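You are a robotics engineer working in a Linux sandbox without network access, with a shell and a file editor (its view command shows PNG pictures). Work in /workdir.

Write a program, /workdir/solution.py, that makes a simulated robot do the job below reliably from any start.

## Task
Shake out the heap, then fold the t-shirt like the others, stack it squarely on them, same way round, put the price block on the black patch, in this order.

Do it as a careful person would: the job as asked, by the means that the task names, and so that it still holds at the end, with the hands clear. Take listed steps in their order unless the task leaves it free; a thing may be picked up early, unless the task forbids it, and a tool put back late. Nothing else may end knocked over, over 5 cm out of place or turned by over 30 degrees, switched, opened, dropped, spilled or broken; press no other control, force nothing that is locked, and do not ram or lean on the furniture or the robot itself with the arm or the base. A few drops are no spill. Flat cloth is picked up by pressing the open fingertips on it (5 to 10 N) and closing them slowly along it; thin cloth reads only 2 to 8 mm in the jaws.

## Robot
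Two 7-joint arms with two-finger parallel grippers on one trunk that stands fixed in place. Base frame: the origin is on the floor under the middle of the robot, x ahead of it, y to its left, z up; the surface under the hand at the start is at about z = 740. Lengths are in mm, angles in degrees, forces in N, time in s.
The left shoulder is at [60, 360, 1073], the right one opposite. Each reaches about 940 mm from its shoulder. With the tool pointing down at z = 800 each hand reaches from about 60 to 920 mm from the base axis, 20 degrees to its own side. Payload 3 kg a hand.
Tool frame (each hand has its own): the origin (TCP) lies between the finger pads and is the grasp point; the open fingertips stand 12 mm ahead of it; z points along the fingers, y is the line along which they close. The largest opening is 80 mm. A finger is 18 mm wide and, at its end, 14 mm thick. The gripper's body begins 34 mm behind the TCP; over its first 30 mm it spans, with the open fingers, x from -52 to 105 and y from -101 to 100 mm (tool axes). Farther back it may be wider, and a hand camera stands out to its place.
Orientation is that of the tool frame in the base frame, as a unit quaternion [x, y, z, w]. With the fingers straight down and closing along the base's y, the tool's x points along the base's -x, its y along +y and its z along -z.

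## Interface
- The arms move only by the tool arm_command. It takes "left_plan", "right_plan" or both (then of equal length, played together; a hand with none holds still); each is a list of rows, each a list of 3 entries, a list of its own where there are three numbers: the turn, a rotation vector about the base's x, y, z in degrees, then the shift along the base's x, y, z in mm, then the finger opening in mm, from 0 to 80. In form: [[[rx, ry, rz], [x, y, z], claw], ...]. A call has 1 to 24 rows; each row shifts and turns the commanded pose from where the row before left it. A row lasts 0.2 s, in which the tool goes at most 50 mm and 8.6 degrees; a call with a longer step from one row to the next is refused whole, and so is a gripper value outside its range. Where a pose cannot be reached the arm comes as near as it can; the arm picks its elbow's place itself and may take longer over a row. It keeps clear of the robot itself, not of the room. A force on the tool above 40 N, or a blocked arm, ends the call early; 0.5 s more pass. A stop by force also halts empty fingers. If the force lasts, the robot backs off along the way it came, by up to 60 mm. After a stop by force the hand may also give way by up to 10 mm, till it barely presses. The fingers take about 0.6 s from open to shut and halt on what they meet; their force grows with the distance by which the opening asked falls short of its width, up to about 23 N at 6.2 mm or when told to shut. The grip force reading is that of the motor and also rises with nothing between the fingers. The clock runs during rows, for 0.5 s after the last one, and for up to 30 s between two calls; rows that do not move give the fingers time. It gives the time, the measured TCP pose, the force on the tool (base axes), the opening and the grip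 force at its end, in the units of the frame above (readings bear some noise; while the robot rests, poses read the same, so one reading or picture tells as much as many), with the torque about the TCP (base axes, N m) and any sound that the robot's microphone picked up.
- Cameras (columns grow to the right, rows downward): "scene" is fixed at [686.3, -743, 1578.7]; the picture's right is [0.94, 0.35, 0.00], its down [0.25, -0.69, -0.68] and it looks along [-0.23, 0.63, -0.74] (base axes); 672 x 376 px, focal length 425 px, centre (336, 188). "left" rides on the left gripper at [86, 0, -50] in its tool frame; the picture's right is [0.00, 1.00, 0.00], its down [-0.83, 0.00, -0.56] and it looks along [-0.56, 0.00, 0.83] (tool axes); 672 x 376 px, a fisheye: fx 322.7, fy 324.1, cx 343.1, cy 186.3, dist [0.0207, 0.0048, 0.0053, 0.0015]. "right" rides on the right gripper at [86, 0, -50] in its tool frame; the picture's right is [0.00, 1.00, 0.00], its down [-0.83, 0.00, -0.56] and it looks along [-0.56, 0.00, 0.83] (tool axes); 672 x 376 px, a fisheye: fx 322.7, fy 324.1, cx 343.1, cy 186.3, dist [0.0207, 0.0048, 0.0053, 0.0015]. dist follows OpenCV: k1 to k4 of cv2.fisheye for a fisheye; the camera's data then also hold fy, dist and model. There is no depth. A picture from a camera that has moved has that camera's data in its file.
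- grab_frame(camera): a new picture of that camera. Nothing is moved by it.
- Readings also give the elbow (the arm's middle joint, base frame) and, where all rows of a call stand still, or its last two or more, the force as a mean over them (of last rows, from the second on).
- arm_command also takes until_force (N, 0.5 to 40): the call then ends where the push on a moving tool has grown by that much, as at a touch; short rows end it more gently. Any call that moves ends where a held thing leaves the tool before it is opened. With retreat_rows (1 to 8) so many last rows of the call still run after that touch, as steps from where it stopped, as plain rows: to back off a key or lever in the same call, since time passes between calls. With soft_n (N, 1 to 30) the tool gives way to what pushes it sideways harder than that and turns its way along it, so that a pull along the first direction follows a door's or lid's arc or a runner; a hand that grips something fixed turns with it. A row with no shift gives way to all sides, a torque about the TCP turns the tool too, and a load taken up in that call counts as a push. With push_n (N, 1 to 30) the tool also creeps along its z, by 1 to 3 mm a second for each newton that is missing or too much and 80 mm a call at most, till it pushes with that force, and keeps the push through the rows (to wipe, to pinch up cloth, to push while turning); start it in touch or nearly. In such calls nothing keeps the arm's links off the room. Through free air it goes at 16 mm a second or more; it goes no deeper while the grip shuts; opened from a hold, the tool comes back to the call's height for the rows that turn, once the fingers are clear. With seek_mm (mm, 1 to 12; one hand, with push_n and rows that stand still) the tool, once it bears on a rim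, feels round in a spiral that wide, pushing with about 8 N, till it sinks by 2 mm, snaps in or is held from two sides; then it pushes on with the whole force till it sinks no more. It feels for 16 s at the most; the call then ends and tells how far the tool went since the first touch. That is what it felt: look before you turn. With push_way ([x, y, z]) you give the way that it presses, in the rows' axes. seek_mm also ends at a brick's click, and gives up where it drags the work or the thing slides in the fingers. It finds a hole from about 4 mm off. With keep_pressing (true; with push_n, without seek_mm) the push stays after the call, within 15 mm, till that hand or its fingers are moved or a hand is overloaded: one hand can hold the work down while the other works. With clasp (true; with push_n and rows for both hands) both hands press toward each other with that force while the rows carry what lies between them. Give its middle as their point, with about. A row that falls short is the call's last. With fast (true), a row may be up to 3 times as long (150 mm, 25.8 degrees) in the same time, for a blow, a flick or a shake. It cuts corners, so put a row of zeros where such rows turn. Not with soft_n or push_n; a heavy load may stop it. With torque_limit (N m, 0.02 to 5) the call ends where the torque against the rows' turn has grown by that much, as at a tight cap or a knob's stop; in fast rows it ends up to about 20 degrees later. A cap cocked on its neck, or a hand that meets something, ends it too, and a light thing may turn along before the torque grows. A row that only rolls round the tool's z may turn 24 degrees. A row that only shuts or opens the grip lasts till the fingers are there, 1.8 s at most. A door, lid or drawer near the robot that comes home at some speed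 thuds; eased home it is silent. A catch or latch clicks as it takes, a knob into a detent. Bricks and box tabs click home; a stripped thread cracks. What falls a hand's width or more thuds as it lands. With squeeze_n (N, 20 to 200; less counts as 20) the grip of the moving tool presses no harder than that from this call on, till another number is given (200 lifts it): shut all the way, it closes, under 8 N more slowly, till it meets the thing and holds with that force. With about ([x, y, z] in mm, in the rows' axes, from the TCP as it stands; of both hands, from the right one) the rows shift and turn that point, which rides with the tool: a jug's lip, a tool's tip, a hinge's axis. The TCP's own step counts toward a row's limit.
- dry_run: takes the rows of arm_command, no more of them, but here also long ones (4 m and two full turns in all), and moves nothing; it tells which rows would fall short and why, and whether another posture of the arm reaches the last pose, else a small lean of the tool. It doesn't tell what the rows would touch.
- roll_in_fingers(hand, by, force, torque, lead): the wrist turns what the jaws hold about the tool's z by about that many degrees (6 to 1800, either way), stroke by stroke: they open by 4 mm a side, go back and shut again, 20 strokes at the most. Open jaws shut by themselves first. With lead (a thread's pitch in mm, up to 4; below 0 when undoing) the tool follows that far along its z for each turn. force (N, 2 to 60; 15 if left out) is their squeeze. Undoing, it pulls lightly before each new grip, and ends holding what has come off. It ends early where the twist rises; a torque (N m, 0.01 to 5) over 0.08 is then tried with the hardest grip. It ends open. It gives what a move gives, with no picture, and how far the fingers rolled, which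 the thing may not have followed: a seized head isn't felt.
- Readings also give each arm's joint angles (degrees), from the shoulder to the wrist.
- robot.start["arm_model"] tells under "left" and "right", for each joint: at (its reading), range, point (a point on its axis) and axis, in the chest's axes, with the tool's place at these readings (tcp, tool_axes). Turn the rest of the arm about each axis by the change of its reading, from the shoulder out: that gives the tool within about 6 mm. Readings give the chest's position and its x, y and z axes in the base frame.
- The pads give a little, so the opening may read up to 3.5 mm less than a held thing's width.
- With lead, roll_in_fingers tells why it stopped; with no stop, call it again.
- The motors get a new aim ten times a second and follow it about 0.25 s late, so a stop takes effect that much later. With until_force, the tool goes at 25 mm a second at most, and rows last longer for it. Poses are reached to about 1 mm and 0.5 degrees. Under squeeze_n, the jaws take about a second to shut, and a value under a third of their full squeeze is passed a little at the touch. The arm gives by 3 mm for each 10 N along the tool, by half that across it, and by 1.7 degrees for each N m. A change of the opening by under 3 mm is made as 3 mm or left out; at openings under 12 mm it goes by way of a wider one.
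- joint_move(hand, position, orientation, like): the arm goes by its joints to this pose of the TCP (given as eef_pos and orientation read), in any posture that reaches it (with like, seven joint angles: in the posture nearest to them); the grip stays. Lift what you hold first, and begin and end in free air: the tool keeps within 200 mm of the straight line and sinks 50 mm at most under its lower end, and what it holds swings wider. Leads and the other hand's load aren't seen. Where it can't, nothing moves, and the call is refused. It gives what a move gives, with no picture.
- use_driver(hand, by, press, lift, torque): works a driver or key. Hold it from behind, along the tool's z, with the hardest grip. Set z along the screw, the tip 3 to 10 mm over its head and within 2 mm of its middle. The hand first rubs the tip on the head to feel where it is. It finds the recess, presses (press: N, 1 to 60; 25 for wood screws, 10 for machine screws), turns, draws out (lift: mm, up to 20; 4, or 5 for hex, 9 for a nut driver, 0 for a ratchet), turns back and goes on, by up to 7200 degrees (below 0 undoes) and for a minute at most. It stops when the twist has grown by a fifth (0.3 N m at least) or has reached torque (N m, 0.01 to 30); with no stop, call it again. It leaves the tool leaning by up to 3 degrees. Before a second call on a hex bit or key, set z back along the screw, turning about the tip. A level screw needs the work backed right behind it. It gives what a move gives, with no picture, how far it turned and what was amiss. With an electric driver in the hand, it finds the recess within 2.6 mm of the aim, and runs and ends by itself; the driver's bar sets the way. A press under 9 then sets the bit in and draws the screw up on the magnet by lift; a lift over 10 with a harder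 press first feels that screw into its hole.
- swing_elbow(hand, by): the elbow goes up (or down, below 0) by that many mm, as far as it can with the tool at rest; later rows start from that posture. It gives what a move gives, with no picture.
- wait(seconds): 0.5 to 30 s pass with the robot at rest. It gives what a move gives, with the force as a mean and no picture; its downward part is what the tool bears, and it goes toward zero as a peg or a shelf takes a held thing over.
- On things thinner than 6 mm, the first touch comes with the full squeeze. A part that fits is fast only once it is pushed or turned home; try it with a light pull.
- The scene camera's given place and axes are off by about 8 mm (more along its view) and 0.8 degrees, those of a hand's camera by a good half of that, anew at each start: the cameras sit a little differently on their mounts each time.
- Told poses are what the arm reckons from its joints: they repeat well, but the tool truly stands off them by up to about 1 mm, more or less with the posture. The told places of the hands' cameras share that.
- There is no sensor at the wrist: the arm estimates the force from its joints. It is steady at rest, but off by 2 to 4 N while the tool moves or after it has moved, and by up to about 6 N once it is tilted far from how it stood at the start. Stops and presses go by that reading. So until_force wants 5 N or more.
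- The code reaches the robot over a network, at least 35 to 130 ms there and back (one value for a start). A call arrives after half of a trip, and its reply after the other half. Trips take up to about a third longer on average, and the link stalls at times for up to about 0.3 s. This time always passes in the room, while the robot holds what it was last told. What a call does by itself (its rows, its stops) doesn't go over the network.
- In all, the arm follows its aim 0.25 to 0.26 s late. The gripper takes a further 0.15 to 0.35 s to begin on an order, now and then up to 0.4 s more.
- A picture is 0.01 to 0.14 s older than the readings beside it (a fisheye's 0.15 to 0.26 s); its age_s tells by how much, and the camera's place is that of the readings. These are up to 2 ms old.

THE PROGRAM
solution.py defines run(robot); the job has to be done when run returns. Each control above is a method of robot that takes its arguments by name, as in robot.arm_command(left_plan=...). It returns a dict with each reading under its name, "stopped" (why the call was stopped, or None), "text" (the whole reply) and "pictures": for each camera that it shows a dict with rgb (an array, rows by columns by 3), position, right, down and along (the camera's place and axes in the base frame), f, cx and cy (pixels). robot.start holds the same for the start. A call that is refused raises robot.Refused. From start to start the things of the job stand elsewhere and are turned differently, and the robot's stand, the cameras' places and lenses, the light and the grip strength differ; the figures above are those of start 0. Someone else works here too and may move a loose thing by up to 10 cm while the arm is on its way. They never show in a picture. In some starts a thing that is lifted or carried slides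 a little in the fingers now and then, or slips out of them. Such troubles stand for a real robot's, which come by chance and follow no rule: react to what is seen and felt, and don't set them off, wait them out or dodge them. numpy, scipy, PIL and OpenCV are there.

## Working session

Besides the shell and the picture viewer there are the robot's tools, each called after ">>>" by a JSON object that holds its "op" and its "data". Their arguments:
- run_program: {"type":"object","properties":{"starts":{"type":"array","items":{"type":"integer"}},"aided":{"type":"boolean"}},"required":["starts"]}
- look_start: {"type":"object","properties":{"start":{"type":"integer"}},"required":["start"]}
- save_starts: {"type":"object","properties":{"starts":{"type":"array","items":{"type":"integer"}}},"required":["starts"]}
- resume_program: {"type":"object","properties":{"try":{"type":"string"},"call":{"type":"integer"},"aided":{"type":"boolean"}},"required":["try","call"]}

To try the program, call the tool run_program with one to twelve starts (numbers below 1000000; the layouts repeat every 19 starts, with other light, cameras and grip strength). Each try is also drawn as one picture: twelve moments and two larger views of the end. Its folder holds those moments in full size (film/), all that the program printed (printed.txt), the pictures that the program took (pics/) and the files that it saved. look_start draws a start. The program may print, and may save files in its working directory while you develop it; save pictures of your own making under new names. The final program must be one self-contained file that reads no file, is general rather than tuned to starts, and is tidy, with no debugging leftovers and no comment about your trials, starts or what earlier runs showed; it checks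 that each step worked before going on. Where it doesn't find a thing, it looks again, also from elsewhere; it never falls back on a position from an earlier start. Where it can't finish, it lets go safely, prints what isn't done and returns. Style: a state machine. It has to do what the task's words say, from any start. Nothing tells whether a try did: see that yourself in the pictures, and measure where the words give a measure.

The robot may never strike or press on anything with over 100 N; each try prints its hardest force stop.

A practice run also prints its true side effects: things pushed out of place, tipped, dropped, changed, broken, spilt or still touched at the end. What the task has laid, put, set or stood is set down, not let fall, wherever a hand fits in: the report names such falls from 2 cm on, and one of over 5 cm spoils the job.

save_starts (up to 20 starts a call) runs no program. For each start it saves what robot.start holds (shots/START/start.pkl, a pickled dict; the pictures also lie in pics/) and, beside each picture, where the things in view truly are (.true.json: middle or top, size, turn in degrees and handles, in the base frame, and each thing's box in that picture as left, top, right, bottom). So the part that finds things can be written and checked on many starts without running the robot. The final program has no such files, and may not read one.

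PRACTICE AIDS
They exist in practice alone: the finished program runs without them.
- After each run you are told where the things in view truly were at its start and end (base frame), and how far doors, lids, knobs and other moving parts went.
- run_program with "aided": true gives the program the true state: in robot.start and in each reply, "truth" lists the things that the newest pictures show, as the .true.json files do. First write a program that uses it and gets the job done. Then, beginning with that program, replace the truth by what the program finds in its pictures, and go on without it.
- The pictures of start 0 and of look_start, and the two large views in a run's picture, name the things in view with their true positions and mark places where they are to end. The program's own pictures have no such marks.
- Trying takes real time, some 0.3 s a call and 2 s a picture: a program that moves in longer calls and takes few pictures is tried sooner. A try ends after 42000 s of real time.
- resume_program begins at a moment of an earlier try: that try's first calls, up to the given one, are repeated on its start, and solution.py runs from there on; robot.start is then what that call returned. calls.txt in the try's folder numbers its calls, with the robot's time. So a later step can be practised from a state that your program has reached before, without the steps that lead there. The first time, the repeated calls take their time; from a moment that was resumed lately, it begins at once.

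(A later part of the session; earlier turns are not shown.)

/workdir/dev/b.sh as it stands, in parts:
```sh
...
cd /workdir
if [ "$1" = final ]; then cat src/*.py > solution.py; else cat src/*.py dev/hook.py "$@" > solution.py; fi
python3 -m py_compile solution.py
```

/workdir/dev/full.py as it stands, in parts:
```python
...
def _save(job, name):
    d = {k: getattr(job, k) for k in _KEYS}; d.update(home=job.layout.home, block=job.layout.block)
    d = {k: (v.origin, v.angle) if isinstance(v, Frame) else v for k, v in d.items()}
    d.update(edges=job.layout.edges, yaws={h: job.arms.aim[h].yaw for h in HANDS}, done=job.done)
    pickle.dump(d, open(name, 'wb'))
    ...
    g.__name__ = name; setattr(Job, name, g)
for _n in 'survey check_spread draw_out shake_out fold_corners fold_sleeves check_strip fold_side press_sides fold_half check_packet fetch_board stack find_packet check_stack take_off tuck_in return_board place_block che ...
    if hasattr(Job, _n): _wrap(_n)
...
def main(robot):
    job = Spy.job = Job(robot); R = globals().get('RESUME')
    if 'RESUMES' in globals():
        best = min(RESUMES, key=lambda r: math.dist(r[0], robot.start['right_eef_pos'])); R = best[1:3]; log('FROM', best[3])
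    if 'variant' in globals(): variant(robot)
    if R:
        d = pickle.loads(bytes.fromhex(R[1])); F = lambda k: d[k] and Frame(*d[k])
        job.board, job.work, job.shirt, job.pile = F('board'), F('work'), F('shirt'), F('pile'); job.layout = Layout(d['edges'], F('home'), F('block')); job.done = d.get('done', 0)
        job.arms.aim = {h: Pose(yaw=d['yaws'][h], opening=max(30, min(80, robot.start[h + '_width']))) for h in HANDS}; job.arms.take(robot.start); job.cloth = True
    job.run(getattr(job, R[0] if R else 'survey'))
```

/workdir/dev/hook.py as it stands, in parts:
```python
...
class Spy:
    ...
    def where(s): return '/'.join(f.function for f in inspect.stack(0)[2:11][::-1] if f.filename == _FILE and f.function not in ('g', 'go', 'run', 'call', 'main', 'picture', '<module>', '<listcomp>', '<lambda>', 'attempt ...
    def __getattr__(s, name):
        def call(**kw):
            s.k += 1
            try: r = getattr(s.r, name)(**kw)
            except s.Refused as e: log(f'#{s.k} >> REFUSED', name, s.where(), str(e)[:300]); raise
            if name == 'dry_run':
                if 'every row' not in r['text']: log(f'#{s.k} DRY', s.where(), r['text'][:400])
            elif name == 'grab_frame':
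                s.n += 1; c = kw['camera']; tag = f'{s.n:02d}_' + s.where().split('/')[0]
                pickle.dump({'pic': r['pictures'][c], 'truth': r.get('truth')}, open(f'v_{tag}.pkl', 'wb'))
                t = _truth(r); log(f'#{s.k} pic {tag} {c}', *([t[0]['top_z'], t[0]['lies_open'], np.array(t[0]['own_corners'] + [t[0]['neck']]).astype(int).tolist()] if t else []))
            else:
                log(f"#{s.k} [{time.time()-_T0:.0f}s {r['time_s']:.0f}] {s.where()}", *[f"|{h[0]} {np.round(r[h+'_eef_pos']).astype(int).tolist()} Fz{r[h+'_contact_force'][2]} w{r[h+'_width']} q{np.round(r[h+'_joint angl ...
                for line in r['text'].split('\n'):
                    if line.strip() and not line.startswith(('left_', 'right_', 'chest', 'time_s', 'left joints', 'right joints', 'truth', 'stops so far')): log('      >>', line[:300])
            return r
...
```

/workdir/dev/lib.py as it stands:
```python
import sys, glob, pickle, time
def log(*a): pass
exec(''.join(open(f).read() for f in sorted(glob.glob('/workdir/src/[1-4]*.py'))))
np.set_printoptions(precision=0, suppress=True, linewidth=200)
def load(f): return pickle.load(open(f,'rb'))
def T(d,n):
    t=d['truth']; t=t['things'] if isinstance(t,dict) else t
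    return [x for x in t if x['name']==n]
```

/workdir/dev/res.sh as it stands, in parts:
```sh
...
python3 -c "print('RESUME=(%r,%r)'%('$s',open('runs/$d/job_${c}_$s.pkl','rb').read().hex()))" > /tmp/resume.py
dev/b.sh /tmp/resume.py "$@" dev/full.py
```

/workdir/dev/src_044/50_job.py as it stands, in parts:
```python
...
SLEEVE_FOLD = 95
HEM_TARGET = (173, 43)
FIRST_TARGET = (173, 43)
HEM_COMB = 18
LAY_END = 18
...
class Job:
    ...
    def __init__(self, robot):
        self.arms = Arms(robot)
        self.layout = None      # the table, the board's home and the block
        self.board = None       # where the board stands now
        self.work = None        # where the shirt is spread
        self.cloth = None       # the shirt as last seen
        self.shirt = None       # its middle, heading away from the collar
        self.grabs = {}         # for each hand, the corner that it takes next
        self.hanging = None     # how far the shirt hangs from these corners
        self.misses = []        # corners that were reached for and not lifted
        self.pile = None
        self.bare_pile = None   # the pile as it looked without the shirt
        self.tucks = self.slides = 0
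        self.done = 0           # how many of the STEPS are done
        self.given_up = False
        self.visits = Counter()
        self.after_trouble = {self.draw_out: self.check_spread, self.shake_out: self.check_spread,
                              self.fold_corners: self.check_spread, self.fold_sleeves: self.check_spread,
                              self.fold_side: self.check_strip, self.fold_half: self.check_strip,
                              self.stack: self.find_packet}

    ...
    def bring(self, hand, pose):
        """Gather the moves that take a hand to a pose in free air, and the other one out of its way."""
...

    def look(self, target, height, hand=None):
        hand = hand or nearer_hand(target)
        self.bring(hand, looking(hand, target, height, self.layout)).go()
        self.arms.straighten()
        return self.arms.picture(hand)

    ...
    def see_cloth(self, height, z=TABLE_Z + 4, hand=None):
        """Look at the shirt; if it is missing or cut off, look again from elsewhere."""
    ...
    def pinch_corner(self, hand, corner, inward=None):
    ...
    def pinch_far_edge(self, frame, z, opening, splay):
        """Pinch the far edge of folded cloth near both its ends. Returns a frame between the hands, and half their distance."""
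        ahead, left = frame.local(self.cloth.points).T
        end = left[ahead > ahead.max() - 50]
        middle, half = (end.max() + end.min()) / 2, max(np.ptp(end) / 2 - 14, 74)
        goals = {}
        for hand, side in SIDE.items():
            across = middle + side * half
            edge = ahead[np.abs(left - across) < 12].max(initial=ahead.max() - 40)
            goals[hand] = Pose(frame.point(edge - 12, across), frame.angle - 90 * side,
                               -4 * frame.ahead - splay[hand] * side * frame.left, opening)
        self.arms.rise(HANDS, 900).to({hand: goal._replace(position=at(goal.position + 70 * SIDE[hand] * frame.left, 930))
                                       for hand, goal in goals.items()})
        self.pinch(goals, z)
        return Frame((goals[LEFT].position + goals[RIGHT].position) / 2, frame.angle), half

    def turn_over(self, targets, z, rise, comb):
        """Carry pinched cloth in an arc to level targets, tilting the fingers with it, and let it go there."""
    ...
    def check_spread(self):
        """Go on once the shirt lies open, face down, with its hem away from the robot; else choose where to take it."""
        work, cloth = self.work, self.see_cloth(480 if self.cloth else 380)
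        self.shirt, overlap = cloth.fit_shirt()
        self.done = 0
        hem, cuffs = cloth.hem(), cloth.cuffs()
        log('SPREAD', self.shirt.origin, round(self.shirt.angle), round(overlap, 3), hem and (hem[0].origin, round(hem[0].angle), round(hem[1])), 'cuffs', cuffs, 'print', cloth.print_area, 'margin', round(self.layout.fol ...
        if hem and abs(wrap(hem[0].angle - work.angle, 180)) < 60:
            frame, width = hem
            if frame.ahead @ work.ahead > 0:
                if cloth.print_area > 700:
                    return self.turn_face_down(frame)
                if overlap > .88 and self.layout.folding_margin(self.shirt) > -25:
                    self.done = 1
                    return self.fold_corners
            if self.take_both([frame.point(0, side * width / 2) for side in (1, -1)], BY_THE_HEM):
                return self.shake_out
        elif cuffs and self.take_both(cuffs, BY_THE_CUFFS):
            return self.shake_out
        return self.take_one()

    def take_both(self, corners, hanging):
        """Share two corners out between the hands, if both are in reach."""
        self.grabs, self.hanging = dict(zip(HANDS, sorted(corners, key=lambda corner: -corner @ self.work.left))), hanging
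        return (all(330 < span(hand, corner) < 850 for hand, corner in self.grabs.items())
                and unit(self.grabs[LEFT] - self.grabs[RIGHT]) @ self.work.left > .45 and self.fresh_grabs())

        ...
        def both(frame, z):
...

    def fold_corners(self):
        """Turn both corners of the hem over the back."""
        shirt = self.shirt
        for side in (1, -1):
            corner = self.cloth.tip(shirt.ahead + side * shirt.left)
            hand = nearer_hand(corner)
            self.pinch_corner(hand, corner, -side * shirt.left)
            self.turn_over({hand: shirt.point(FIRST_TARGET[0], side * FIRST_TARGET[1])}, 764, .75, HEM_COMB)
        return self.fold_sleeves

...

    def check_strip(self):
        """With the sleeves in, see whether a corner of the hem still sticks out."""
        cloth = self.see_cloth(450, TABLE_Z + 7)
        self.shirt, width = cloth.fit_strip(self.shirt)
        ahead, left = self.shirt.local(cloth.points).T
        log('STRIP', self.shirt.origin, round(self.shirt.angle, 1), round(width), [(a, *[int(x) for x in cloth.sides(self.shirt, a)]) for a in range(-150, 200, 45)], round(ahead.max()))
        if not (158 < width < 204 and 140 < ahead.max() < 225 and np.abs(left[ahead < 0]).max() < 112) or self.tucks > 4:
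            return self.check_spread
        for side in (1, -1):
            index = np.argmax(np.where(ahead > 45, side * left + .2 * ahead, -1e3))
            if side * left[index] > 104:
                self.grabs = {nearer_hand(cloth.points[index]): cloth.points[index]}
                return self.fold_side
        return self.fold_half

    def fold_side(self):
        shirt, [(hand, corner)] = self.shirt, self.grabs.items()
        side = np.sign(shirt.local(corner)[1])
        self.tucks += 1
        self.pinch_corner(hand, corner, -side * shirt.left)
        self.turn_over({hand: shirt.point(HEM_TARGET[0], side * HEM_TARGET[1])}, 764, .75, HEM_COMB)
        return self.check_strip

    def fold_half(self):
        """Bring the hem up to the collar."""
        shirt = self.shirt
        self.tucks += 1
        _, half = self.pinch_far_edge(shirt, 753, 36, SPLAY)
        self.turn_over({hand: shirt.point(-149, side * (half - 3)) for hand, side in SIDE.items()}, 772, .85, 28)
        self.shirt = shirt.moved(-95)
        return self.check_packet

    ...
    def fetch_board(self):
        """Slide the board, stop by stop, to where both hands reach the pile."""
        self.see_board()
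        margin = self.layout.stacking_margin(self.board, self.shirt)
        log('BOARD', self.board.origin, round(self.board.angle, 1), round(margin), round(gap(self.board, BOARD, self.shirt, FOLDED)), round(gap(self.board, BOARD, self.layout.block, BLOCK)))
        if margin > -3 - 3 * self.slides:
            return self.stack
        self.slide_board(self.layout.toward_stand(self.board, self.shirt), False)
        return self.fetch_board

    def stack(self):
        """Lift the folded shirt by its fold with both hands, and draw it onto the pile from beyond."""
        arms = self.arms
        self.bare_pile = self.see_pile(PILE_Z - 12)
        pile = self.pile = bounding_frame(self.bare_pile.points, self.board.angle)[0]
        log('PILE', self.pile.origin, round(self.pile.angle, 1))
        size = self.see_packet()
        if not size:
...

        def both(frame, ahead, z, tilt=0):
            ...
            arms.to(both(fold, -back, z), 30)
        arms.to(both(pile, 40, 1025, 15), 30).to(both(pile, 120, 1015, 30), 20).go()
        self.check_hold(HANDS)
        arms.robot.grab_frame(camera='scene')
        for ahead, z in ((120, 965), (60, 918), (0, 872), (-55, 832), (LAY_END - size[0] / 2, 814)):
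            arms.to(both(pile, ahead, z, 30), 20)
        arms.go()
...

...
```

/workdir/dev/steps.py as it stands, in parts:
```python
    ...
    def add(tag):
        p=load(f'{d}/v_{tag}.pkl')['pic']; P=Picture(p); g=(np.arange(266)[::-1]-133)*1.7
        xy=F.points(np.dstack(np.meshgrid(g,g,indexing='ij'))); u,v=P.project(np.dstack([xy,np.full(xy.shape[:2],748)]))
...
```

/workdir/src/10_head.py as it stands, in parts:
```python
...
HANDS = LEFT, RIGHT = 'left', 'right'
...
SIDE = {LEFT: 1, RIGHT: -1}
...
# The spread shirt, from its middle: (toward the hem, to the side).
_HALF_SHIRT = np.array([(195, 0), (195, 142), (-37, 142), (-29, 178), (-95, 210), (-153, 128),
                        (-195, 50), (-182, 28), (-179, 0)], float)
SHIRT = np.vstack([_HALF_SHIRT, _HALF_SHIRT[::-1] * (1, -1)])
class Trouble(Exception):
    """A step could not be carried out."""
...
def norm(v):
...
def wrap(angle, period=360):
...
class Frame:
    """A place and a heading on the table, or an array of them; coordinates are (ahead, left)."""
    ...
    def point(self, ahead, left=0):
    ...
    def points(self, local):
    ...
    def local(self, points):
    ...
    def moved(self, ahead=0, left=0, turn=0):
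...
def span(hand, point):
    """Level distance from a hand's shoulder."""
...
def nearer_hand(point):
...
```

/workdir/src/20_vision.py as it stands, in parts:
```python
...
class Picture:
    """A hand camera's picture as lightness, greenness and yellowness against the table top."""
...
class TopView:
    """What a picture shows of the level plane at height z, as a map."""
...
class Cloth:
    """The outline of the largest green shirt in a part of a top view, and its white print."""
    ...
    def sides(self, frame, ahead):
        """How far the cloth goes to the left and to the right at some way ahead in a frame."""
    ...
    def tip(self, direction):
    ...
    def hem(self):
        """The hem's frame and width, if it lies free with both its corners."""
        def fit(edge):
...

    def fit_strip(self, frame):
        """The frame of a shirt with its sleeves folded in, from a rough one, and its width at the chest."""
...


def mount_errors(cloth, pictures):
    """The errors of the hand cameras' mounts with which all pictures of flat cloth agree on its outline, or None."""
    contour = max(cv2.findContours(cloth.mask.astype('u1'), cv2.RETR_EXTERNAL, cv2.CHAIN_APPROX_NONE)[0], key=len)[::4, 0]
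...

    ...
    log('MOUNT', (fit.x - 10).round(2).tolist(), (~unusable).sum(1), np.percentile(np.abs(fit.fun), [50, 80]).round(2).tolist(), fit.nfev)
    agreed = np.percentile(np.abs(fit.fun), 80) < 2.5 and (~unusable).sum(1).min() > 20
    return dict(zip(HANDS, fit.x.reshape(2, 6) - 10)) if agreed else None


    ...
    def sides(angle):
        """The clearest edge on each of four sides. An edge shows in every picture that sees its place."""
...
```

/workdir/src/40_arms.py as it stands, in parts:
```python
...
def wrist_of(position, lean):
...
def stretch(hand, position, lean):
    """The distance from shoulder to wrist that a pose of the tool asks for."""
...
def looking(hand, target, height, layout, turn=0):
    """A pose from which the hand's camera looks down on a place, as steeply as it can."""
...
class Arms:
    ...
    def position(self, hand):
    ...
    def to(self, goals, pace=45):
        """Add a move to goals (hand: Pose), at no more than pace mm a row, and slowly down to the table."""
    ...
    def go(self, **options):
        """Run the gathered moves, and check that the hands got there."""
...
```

View /tmp/a.png

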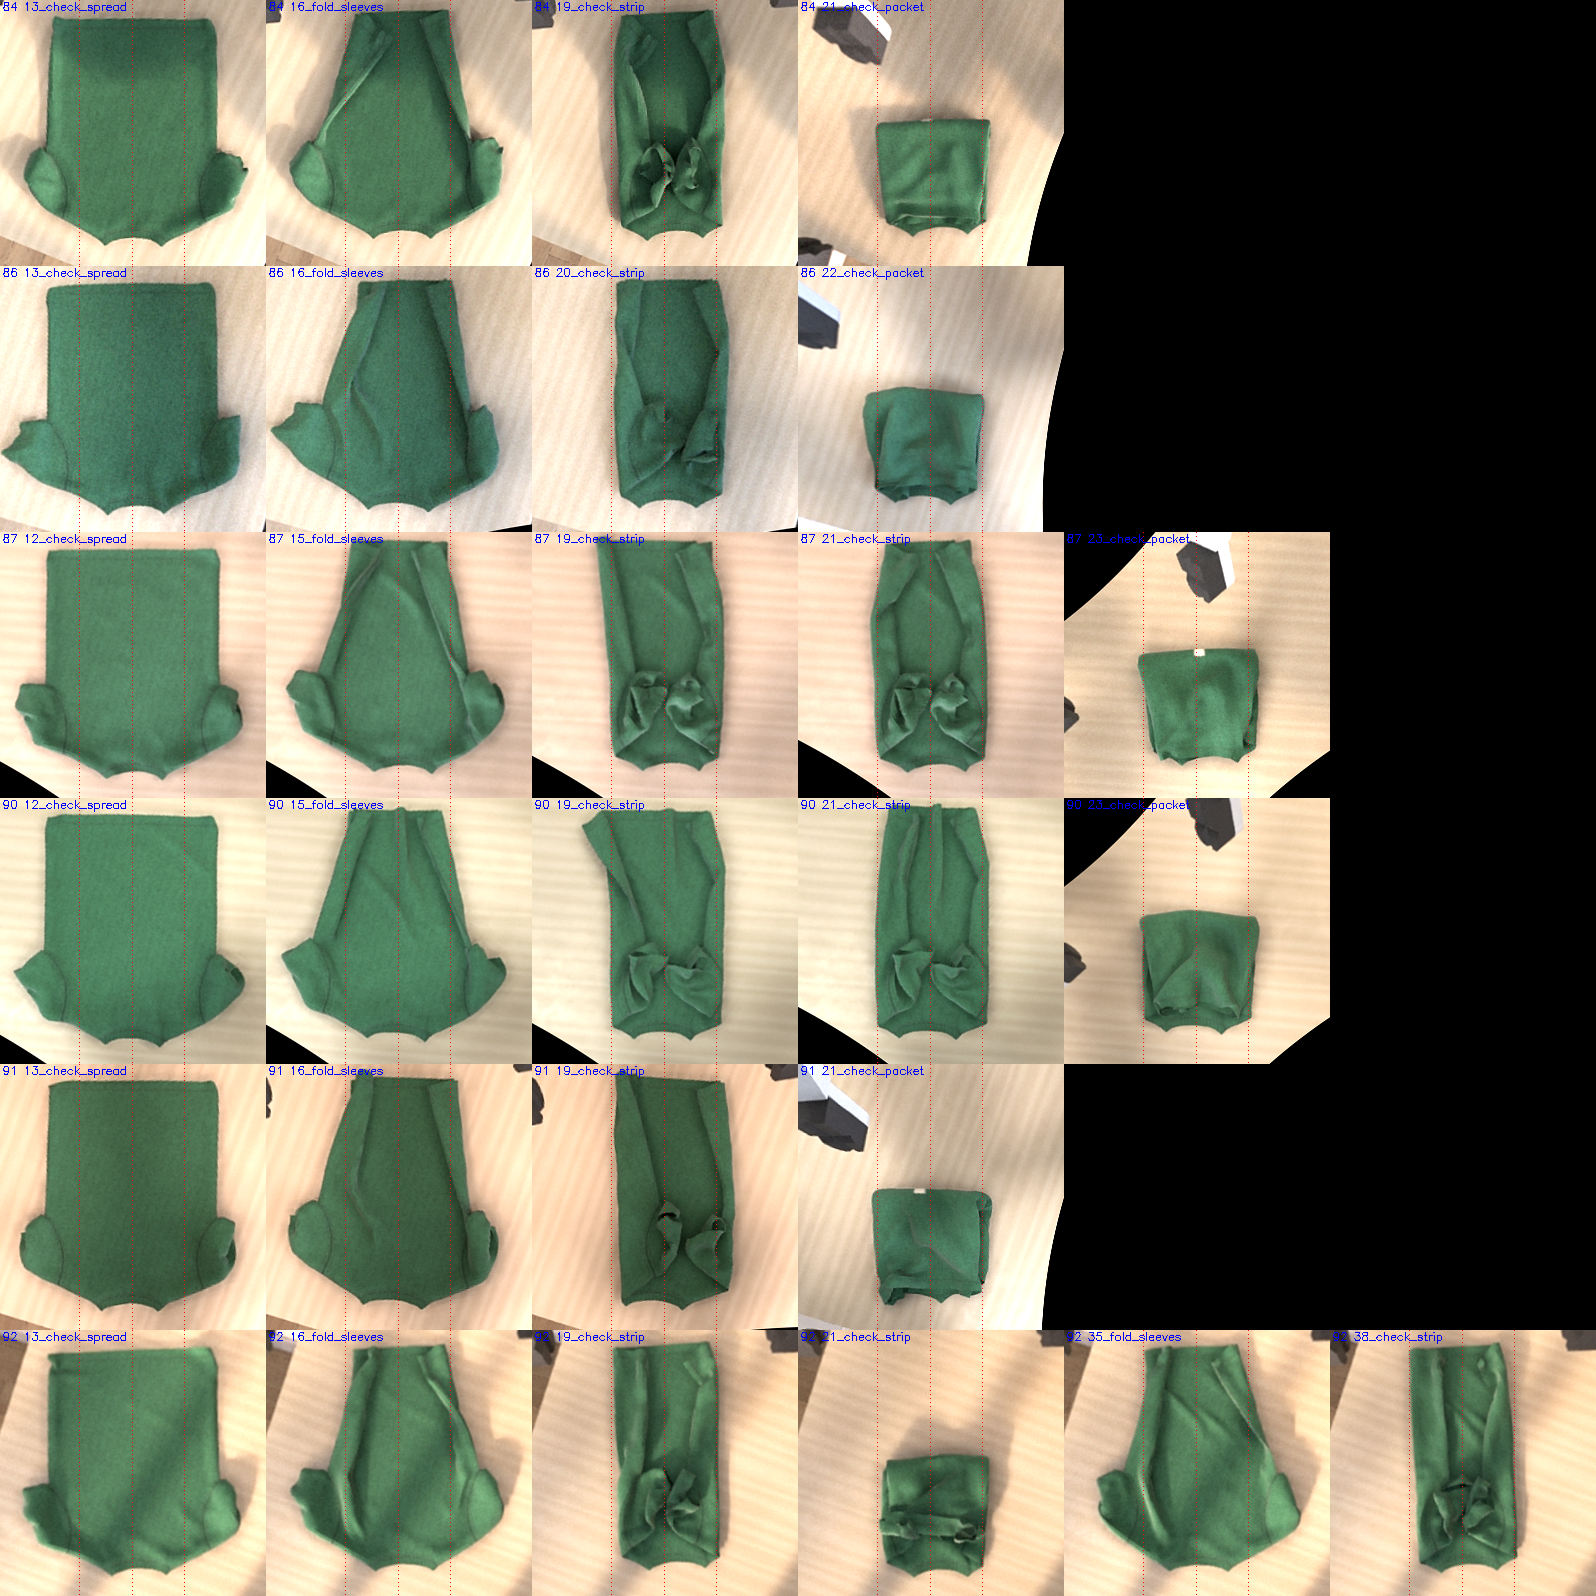

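```bash
cd /workdir && python3 - <<'E'
p='src/50_job.py'; s=open(p).read()
def rep(a,b,n=1):
    global s
    assert s.count(a)>=1,a
    s=s.replace(a,b) if n==0 else s.replace(a,b,n)
rep("HEM_TARGET = (173, 43)\nFIRST_TARGET = (173, 43)\n","HEM_TARGET = (180, 50)\n")
rep("        self.tucks = self.slides = 0\n","        self.calibrated = False\n        self.tucks = self.slides = 0\n")
rep("{self.draw_out: self.check_spread, self.shake_out: self.check_spread,\n","{self.calibrate: self.check_spread, self.draw_out: self.check_spread, self.shake_out: self.check_spread,\n")
rep("""    def look(self, target, height, hand=None):
        hand = hand or nearer_hand(target)
        self.bring(hand, looking(hand, target, height, self.layout)).go()
""","""    def look(self, target, height, hand=None, turn=0):
        hand = hand or nearer_hand(target)
        self.bring(hand, looking(hand, target, height, self.layout, turn)).go()
""")
rep("""        if hem and abs(wrap(hem[0].angle - work.angle, 180)) < 60:
""","""        if hem and not self.calibrated and self.visits[self.calibrate] < 3:
            return self.calibrate
        if hem and abs(wrap(hem[0].angle - work.angle, 180)) < 60:
""")
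rep("""    def take_both(self, corners""","""    def calibrate(self):
        \"\"\"Look at the flat shirt from several sides, to find out how the hand cameras sit on their mounts.\"\"\"
        pictures = {hand: [self.look(self.cloth.centre, height, hand, turn * SIDE[hand]) for height, turn in ((400, -60), (340, 55))]
                    for hand in HANDS}
        self.arms.mount_errors, self.calibrated = mount_errors(self.cloth, pictures), True
        return self.check_spread

    def take_both(self, corners""")
a=s.index("    def fold_corners(self):"); b=s.index("    def check_strip(self):")
s=s[:a]+'''    def turn_in(self, corner):
        """Turn a corner of the hem over the back. Only its very edge is taken, or the cloth would pleat."""
        shirt, hand = self.shirt, nearer_hand(corner)
        side = np.sign(shirt.local(corner)[1])
        self.pinch_corner(hand, corner + 5 * side * shirt.left, -side * shirt.left)
        self.turn_over({hand: shirt.point(HEM_TARGET[0], side * HEM_TARGET[1])}, 764, .75, HEM_COMB)

    def fold_corners(self):
        for side in (1, -1):
            self.turn_in(self.cloth.tip(self.shirt.ahead + side * self.shirt.left))
        return self.fold_sleeves

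    def fold_sleeves(self):
        """Turn each sleeve over the back, which takes the side of the shirt along."""
        for hand, side in SIDE.items():
            cloth = self.see_cloth(480)
            shirt = self.shirt = cloth.fit_collar(self.shirt)
            log('STRIP', shirt.origin, round(shirt.angle, 1), 0)
            ahead, left = shirt.local(cloth.points).T
            index = np.argmax(np.where(ahead < 15, side * left - .3 * ahead, -1e3))
            self.pinch_corner(hand, cloth.points[index], -side * shirt.left)
            a, b = shirt.local(self.arms.position(hand)[:2])
            self.turn_over({hand: shirt.point(a - 5, 2 * SLEEVE_FOLD * side - b)}, 767, .9, 28)
        self.tucks = 0
        return self.check_strip

'''+s[b:]
rep("""        if not (158 < width < 204 and 140 < ahead.max() < 225 and np.abs(left[ahead < 0]).max() < 112) or self.tucks > 4:
            return self.check_spread
""","""        collar_aside = abs(self.shirt.local(cloth.fit_collar(self.shirt).origin)[1])
        hem_width = np.ptp(cloth.sides(self.shirt, ahead.max() - 30))
        log('COLLAR', self.shirt.local(cloth.fit_collar(self.shirt).origin), 'hem', round(hem_width))
        if not (158 < width < 204 and 140 < ahead.max() < 225 and np.abs(left[ahead < 0]).max() < 112
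                and collar_aside < 16 and hem_width > 145 and self.tucks < 4):
            return self.check_spread
""")
rep("""            if side * left[index] > 104:
                self.grabs = {nearer_hand(cloth.points[index]): cloth.points[index]}
""","""            if side * left[index] > 104:
                self.loose_corner = cloth.points[index]
""")
a=s.index("    def fold_side(self):"); b=s.index("    def fold_half(self):")
s=s[:a]+'''    def fold_side(self):
        self.tucks += 1
        self.turn_in(self.loose_corner)
        return self.check_strip

'''+s[b:]
rep("        self.misses = []  ","        self.loose_corner = None\n        self.misses = []  ")
rep("max(np.ptp(end) / 2 - 14, 74)","max(np.ptp(end) / 2 - 14, 75)")
rep("shirt.point(-149, side * (half - 3))","shirt.point(-149, side * half)")
rep("if margin > -3 - 3 * self.slides:","if margin > 3 - 3 * self.slides:")
rep("""        arms.to(both(pile, 40, 1025, 15), 30).to(both(pile, 120, 1015, 30), 20).go()
""","""        beyond = 120 + min(0, *(910 - span(hand, pile.point(120, side * half)) for hand, side in SIDE.items()))
        arms.to(both(pile, 40, 1025, 15), 30).to(both(pile, beyond, 1015, 30), 20).go()
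""")
rep("for ahead, z in ((120, 965), (60, 918),","for ahead, z in ((beyond, 965), (60, 918),")
open(p,'w').write(s)

p='src/20_vision.py'; s=open(p).read()
rep("""    def fit_strip(self, frame):""","""    def fit_collar(self, frame):
        \"\"\"The frame of a shirt, shifted to where the two points of its collar lie now.\"\"\"
        offsets = []
        for side in (1, -1):
            around = frame.local(self.points) - np.multiply(COLLAR_POINT, (1, side))
            around = around[norm(around) < norm(around).min() + 32]
            offsets.append(around[np.argsort(around @ (1, -.25 * side))[:4]].mean(0))
        return frame.moved(*np.mean(offsets, 0))

    def fit_strip(self, frame):""")
rep("""cloth agree on its outline, or None.""","""cloth agree on its outline.""")
rep("""    agreed = np.percentile(np.abs(fit.fun), 80) < 2.5 and (~unusable).sum(1).min() > 20
    return dict(zip(HANDS, fit.x.reshape(2, 6) - 10)) if agreed else None
""","""    if np.percentile(np.abs(fit.fun), 80) > 2.5 or (~unusable).sum(1).min() < 20:
        raise Trouble('the pictures of the shirt do not agree')
    return dict(zip(HANDS, fit.x.reshape(2, 6) - 10))
""")
open(p,'w').write(s)
p='src/10_head.py'; s=open(p).read()
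rep("_HALF_SHIRT = np.array([(195, 0), (195, 142), (-37, 142), (-29, 178), (-95, 210), (-153, 128),\n                        (-195, 50),","COLLAR_POINT = (-195, 50)\n_HALF_SHIRT = np.array([(195, 0), (195, 142), (-37, 142), (-29, 178), (-95, 210), (-153, 128),\n                        COLLAR_POINT,")
open(p,'w').write(s)
p='dev/full.py'; s=open(p).read()
rep("survey check_spread draw_out","survey check_spread calibrate draw_out")
rep("done=job.done)","done=job.done, mount=job.arms.mount_errors, calibrated=job.calibrated)")
rep("job.done = d.get('done', 0)","job.done = d.get('done', 0); job.arms.mount_errors = d.get('mount', job.arms.mount_errors); job.calibrated = d.get('calibrated', True)")
open(p,'w').write(s)
p='dev/hook.py'; s=open(p).read()
rep("pickle.dump({'pic': r['pictures'][c], 'truth': r.get('truth')}","pickle.dump({'pic': r['pictures'][c], 'truth': r.get('truth'), 'mount': Spy.job.arms.mount_errors.get(c, np.zeros(6))}")
open(p,'w').write(s)
E
sed -i "s/p=load(f'{d}\/v_{tag}.pkl')\['pic'\]; P=Picture(p)/D=load(f'{d}\/v_{tag}.pkl'); p=D['pic']; P=Picture(p,D.get('mount',np.zeros(6)))/" dev/steps.py
cat > /tmp/p.py <<'E'
exec(open('/workdir/dev/lib.py').read())
import re
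# collar fit against truth on old pictures (camera error cancels in the change)
for d in sorted(glob.glob('/workdir/runs/044*')):
    L=open(d+'/log.txt').read().split('\n'); on=False; out=[]
    for l in L:
        m=re.match(r'#\d+ pic (\S+)',l)
        if m: last=m[1]
        m=re.match(r'SPREAD \[ *(-?\d+)\. +(-?\d+)\.\] (\S+)',l)
        if m and not on: F=Frame((float(m[1]),float(m[2])),float(m[3])); sp=last
        if l.startswith('== fold_') and not on: on=True; tags=[sp]
        if on and l.startswith('STRIP') and len(tags)<3: tags.append(last)
    for t in tags:
        D=load(f'{d}/v_{t}.pkl'); c=Cloth(TopView(Picture(D['pic']),F.origin,744)); f=c.fit_collar(F)
        out.append((F.local(f.origin).astype(int).tolist(), (f.local(np.array(T(D,'green t-shirt')[0]['neck'][:2]))+(179,0)).astype(int).tolist()))
    print(d[-2:],out)
for F in [Frame((560,0),0),Frame((590,195),-27),Frame((590,-160),20)]:
  for h in HANDS:
    for H,t in ((400,-60),(340,55)):
        p=looking(h,F.origin,H,None,t*SIDE[h]); print(h,F.origin,p.position,round(p.yaw),round(norm(p.lean)),wrist_of(p.position,p.lean),round(stretch(h,p.position,p.lean)))
E
python3 /tmp/p.py
```

```text
76 [([-2, -7], [-1, -1]), ([1, -7], [0, 0]), ([4, -10], [-1, 0])]
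77 [([6, 2], [-3, 0]), ([17, 5], [-4, 0]), ([18, 8], [-4, 1])]
78 [([7, -2], [-8, 0]), ([13, 0], [-6, 2]), ([15, 0], [-9, 1])]
79 [([1, -2], [-7, 0]), ([8, -5], [-7, 0]), ([5, -18], [-8, 0])]
81 [([4, -1], [-9, 2]), ([16, -1], [-11, 4]), ([15, 6], [-8, 4])]
82 [([4, -6], [0, 8]), ([18, 4], [-1, 8]), ([24, -5], [-7, 7])]
84 [([4, -2], [-9, 3]), ([17, -6], [-9, 3]), ([16, -17], [-9, 3])]
86 [([0, -6], [-3, 7]), ([6, 0], [-1, 7]), ([11, -5], [-4, 6])]
87 [([1, -4], [-1, -1]), ([13, -7], [-4, 0]), ([16, -10], [-4, 0])]
90 [([1, 0], [-6, 0]), ([11, 3], [-6, 2]), ([12, 4], [-5, 3])]
91 [([2, 3], [-1, 13]), ([9, 9], [-2, 12]), ([7, 16], [0, 11])]
92 [([6, -10], [-5, 2]), ([13, -9], [-2, 2]), ([15, -20], [-4, 3])]
left [560.   0.] [ 557.  -26. 1056.] -96 27 [ 548. -119. 1241.] 629
left [560.   0.] [588.  10. 996.] 19 27 [ 677.   41. 1181.] 626
right [560.   0.] [ 557.   26. 1056.] 96 27 [ 548.  119. 1241.] 629
right [560.   0.] [588. -10. 996.] -19 27 [ 677.  -41. 1181.] 626
left [590. 195.] [ 596.  170. 1056.] -77 27 [ 616.   78. 1241.] 572
left [590. 195.] [614. 213. 996.] 38 27 [ 688.  271. 1181.] 567
right [590. 195.] [ 614.  114. 1077.] 106 9 [ 605.  145. 1282.] 689
right [590. 195.] [ 530.  204. 1017.] -9 9 [ 562.  199. 1222.] 682
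left [ 590. -160.] [ 604. -104. 1072.] -104 13 [ 593. -149. 1274.] 683
left [ 590. -160.] [ 563. -165. 1009.] 11 15 [ 616. -155. 1209.] 687
right [ 590. -160.] [ 594. -134. 1056.] 81 27 [ 609.  -42. 1241.] 583
right [ 590. -160.] [ 615. -177.  996.] -34 27 [ 693. -230. 1181.] 578
```

```bash
cd /workdir && sed -i 's/HEM_TARGET = (180, 50)/HEM_TARGET = (183, 50)/' src/50_job.py && echo "STOP='take_off'" > /tmp/stop.py && dev/b.sh /tmp/stop.py dev/full.py
```

```text
(no output)
```

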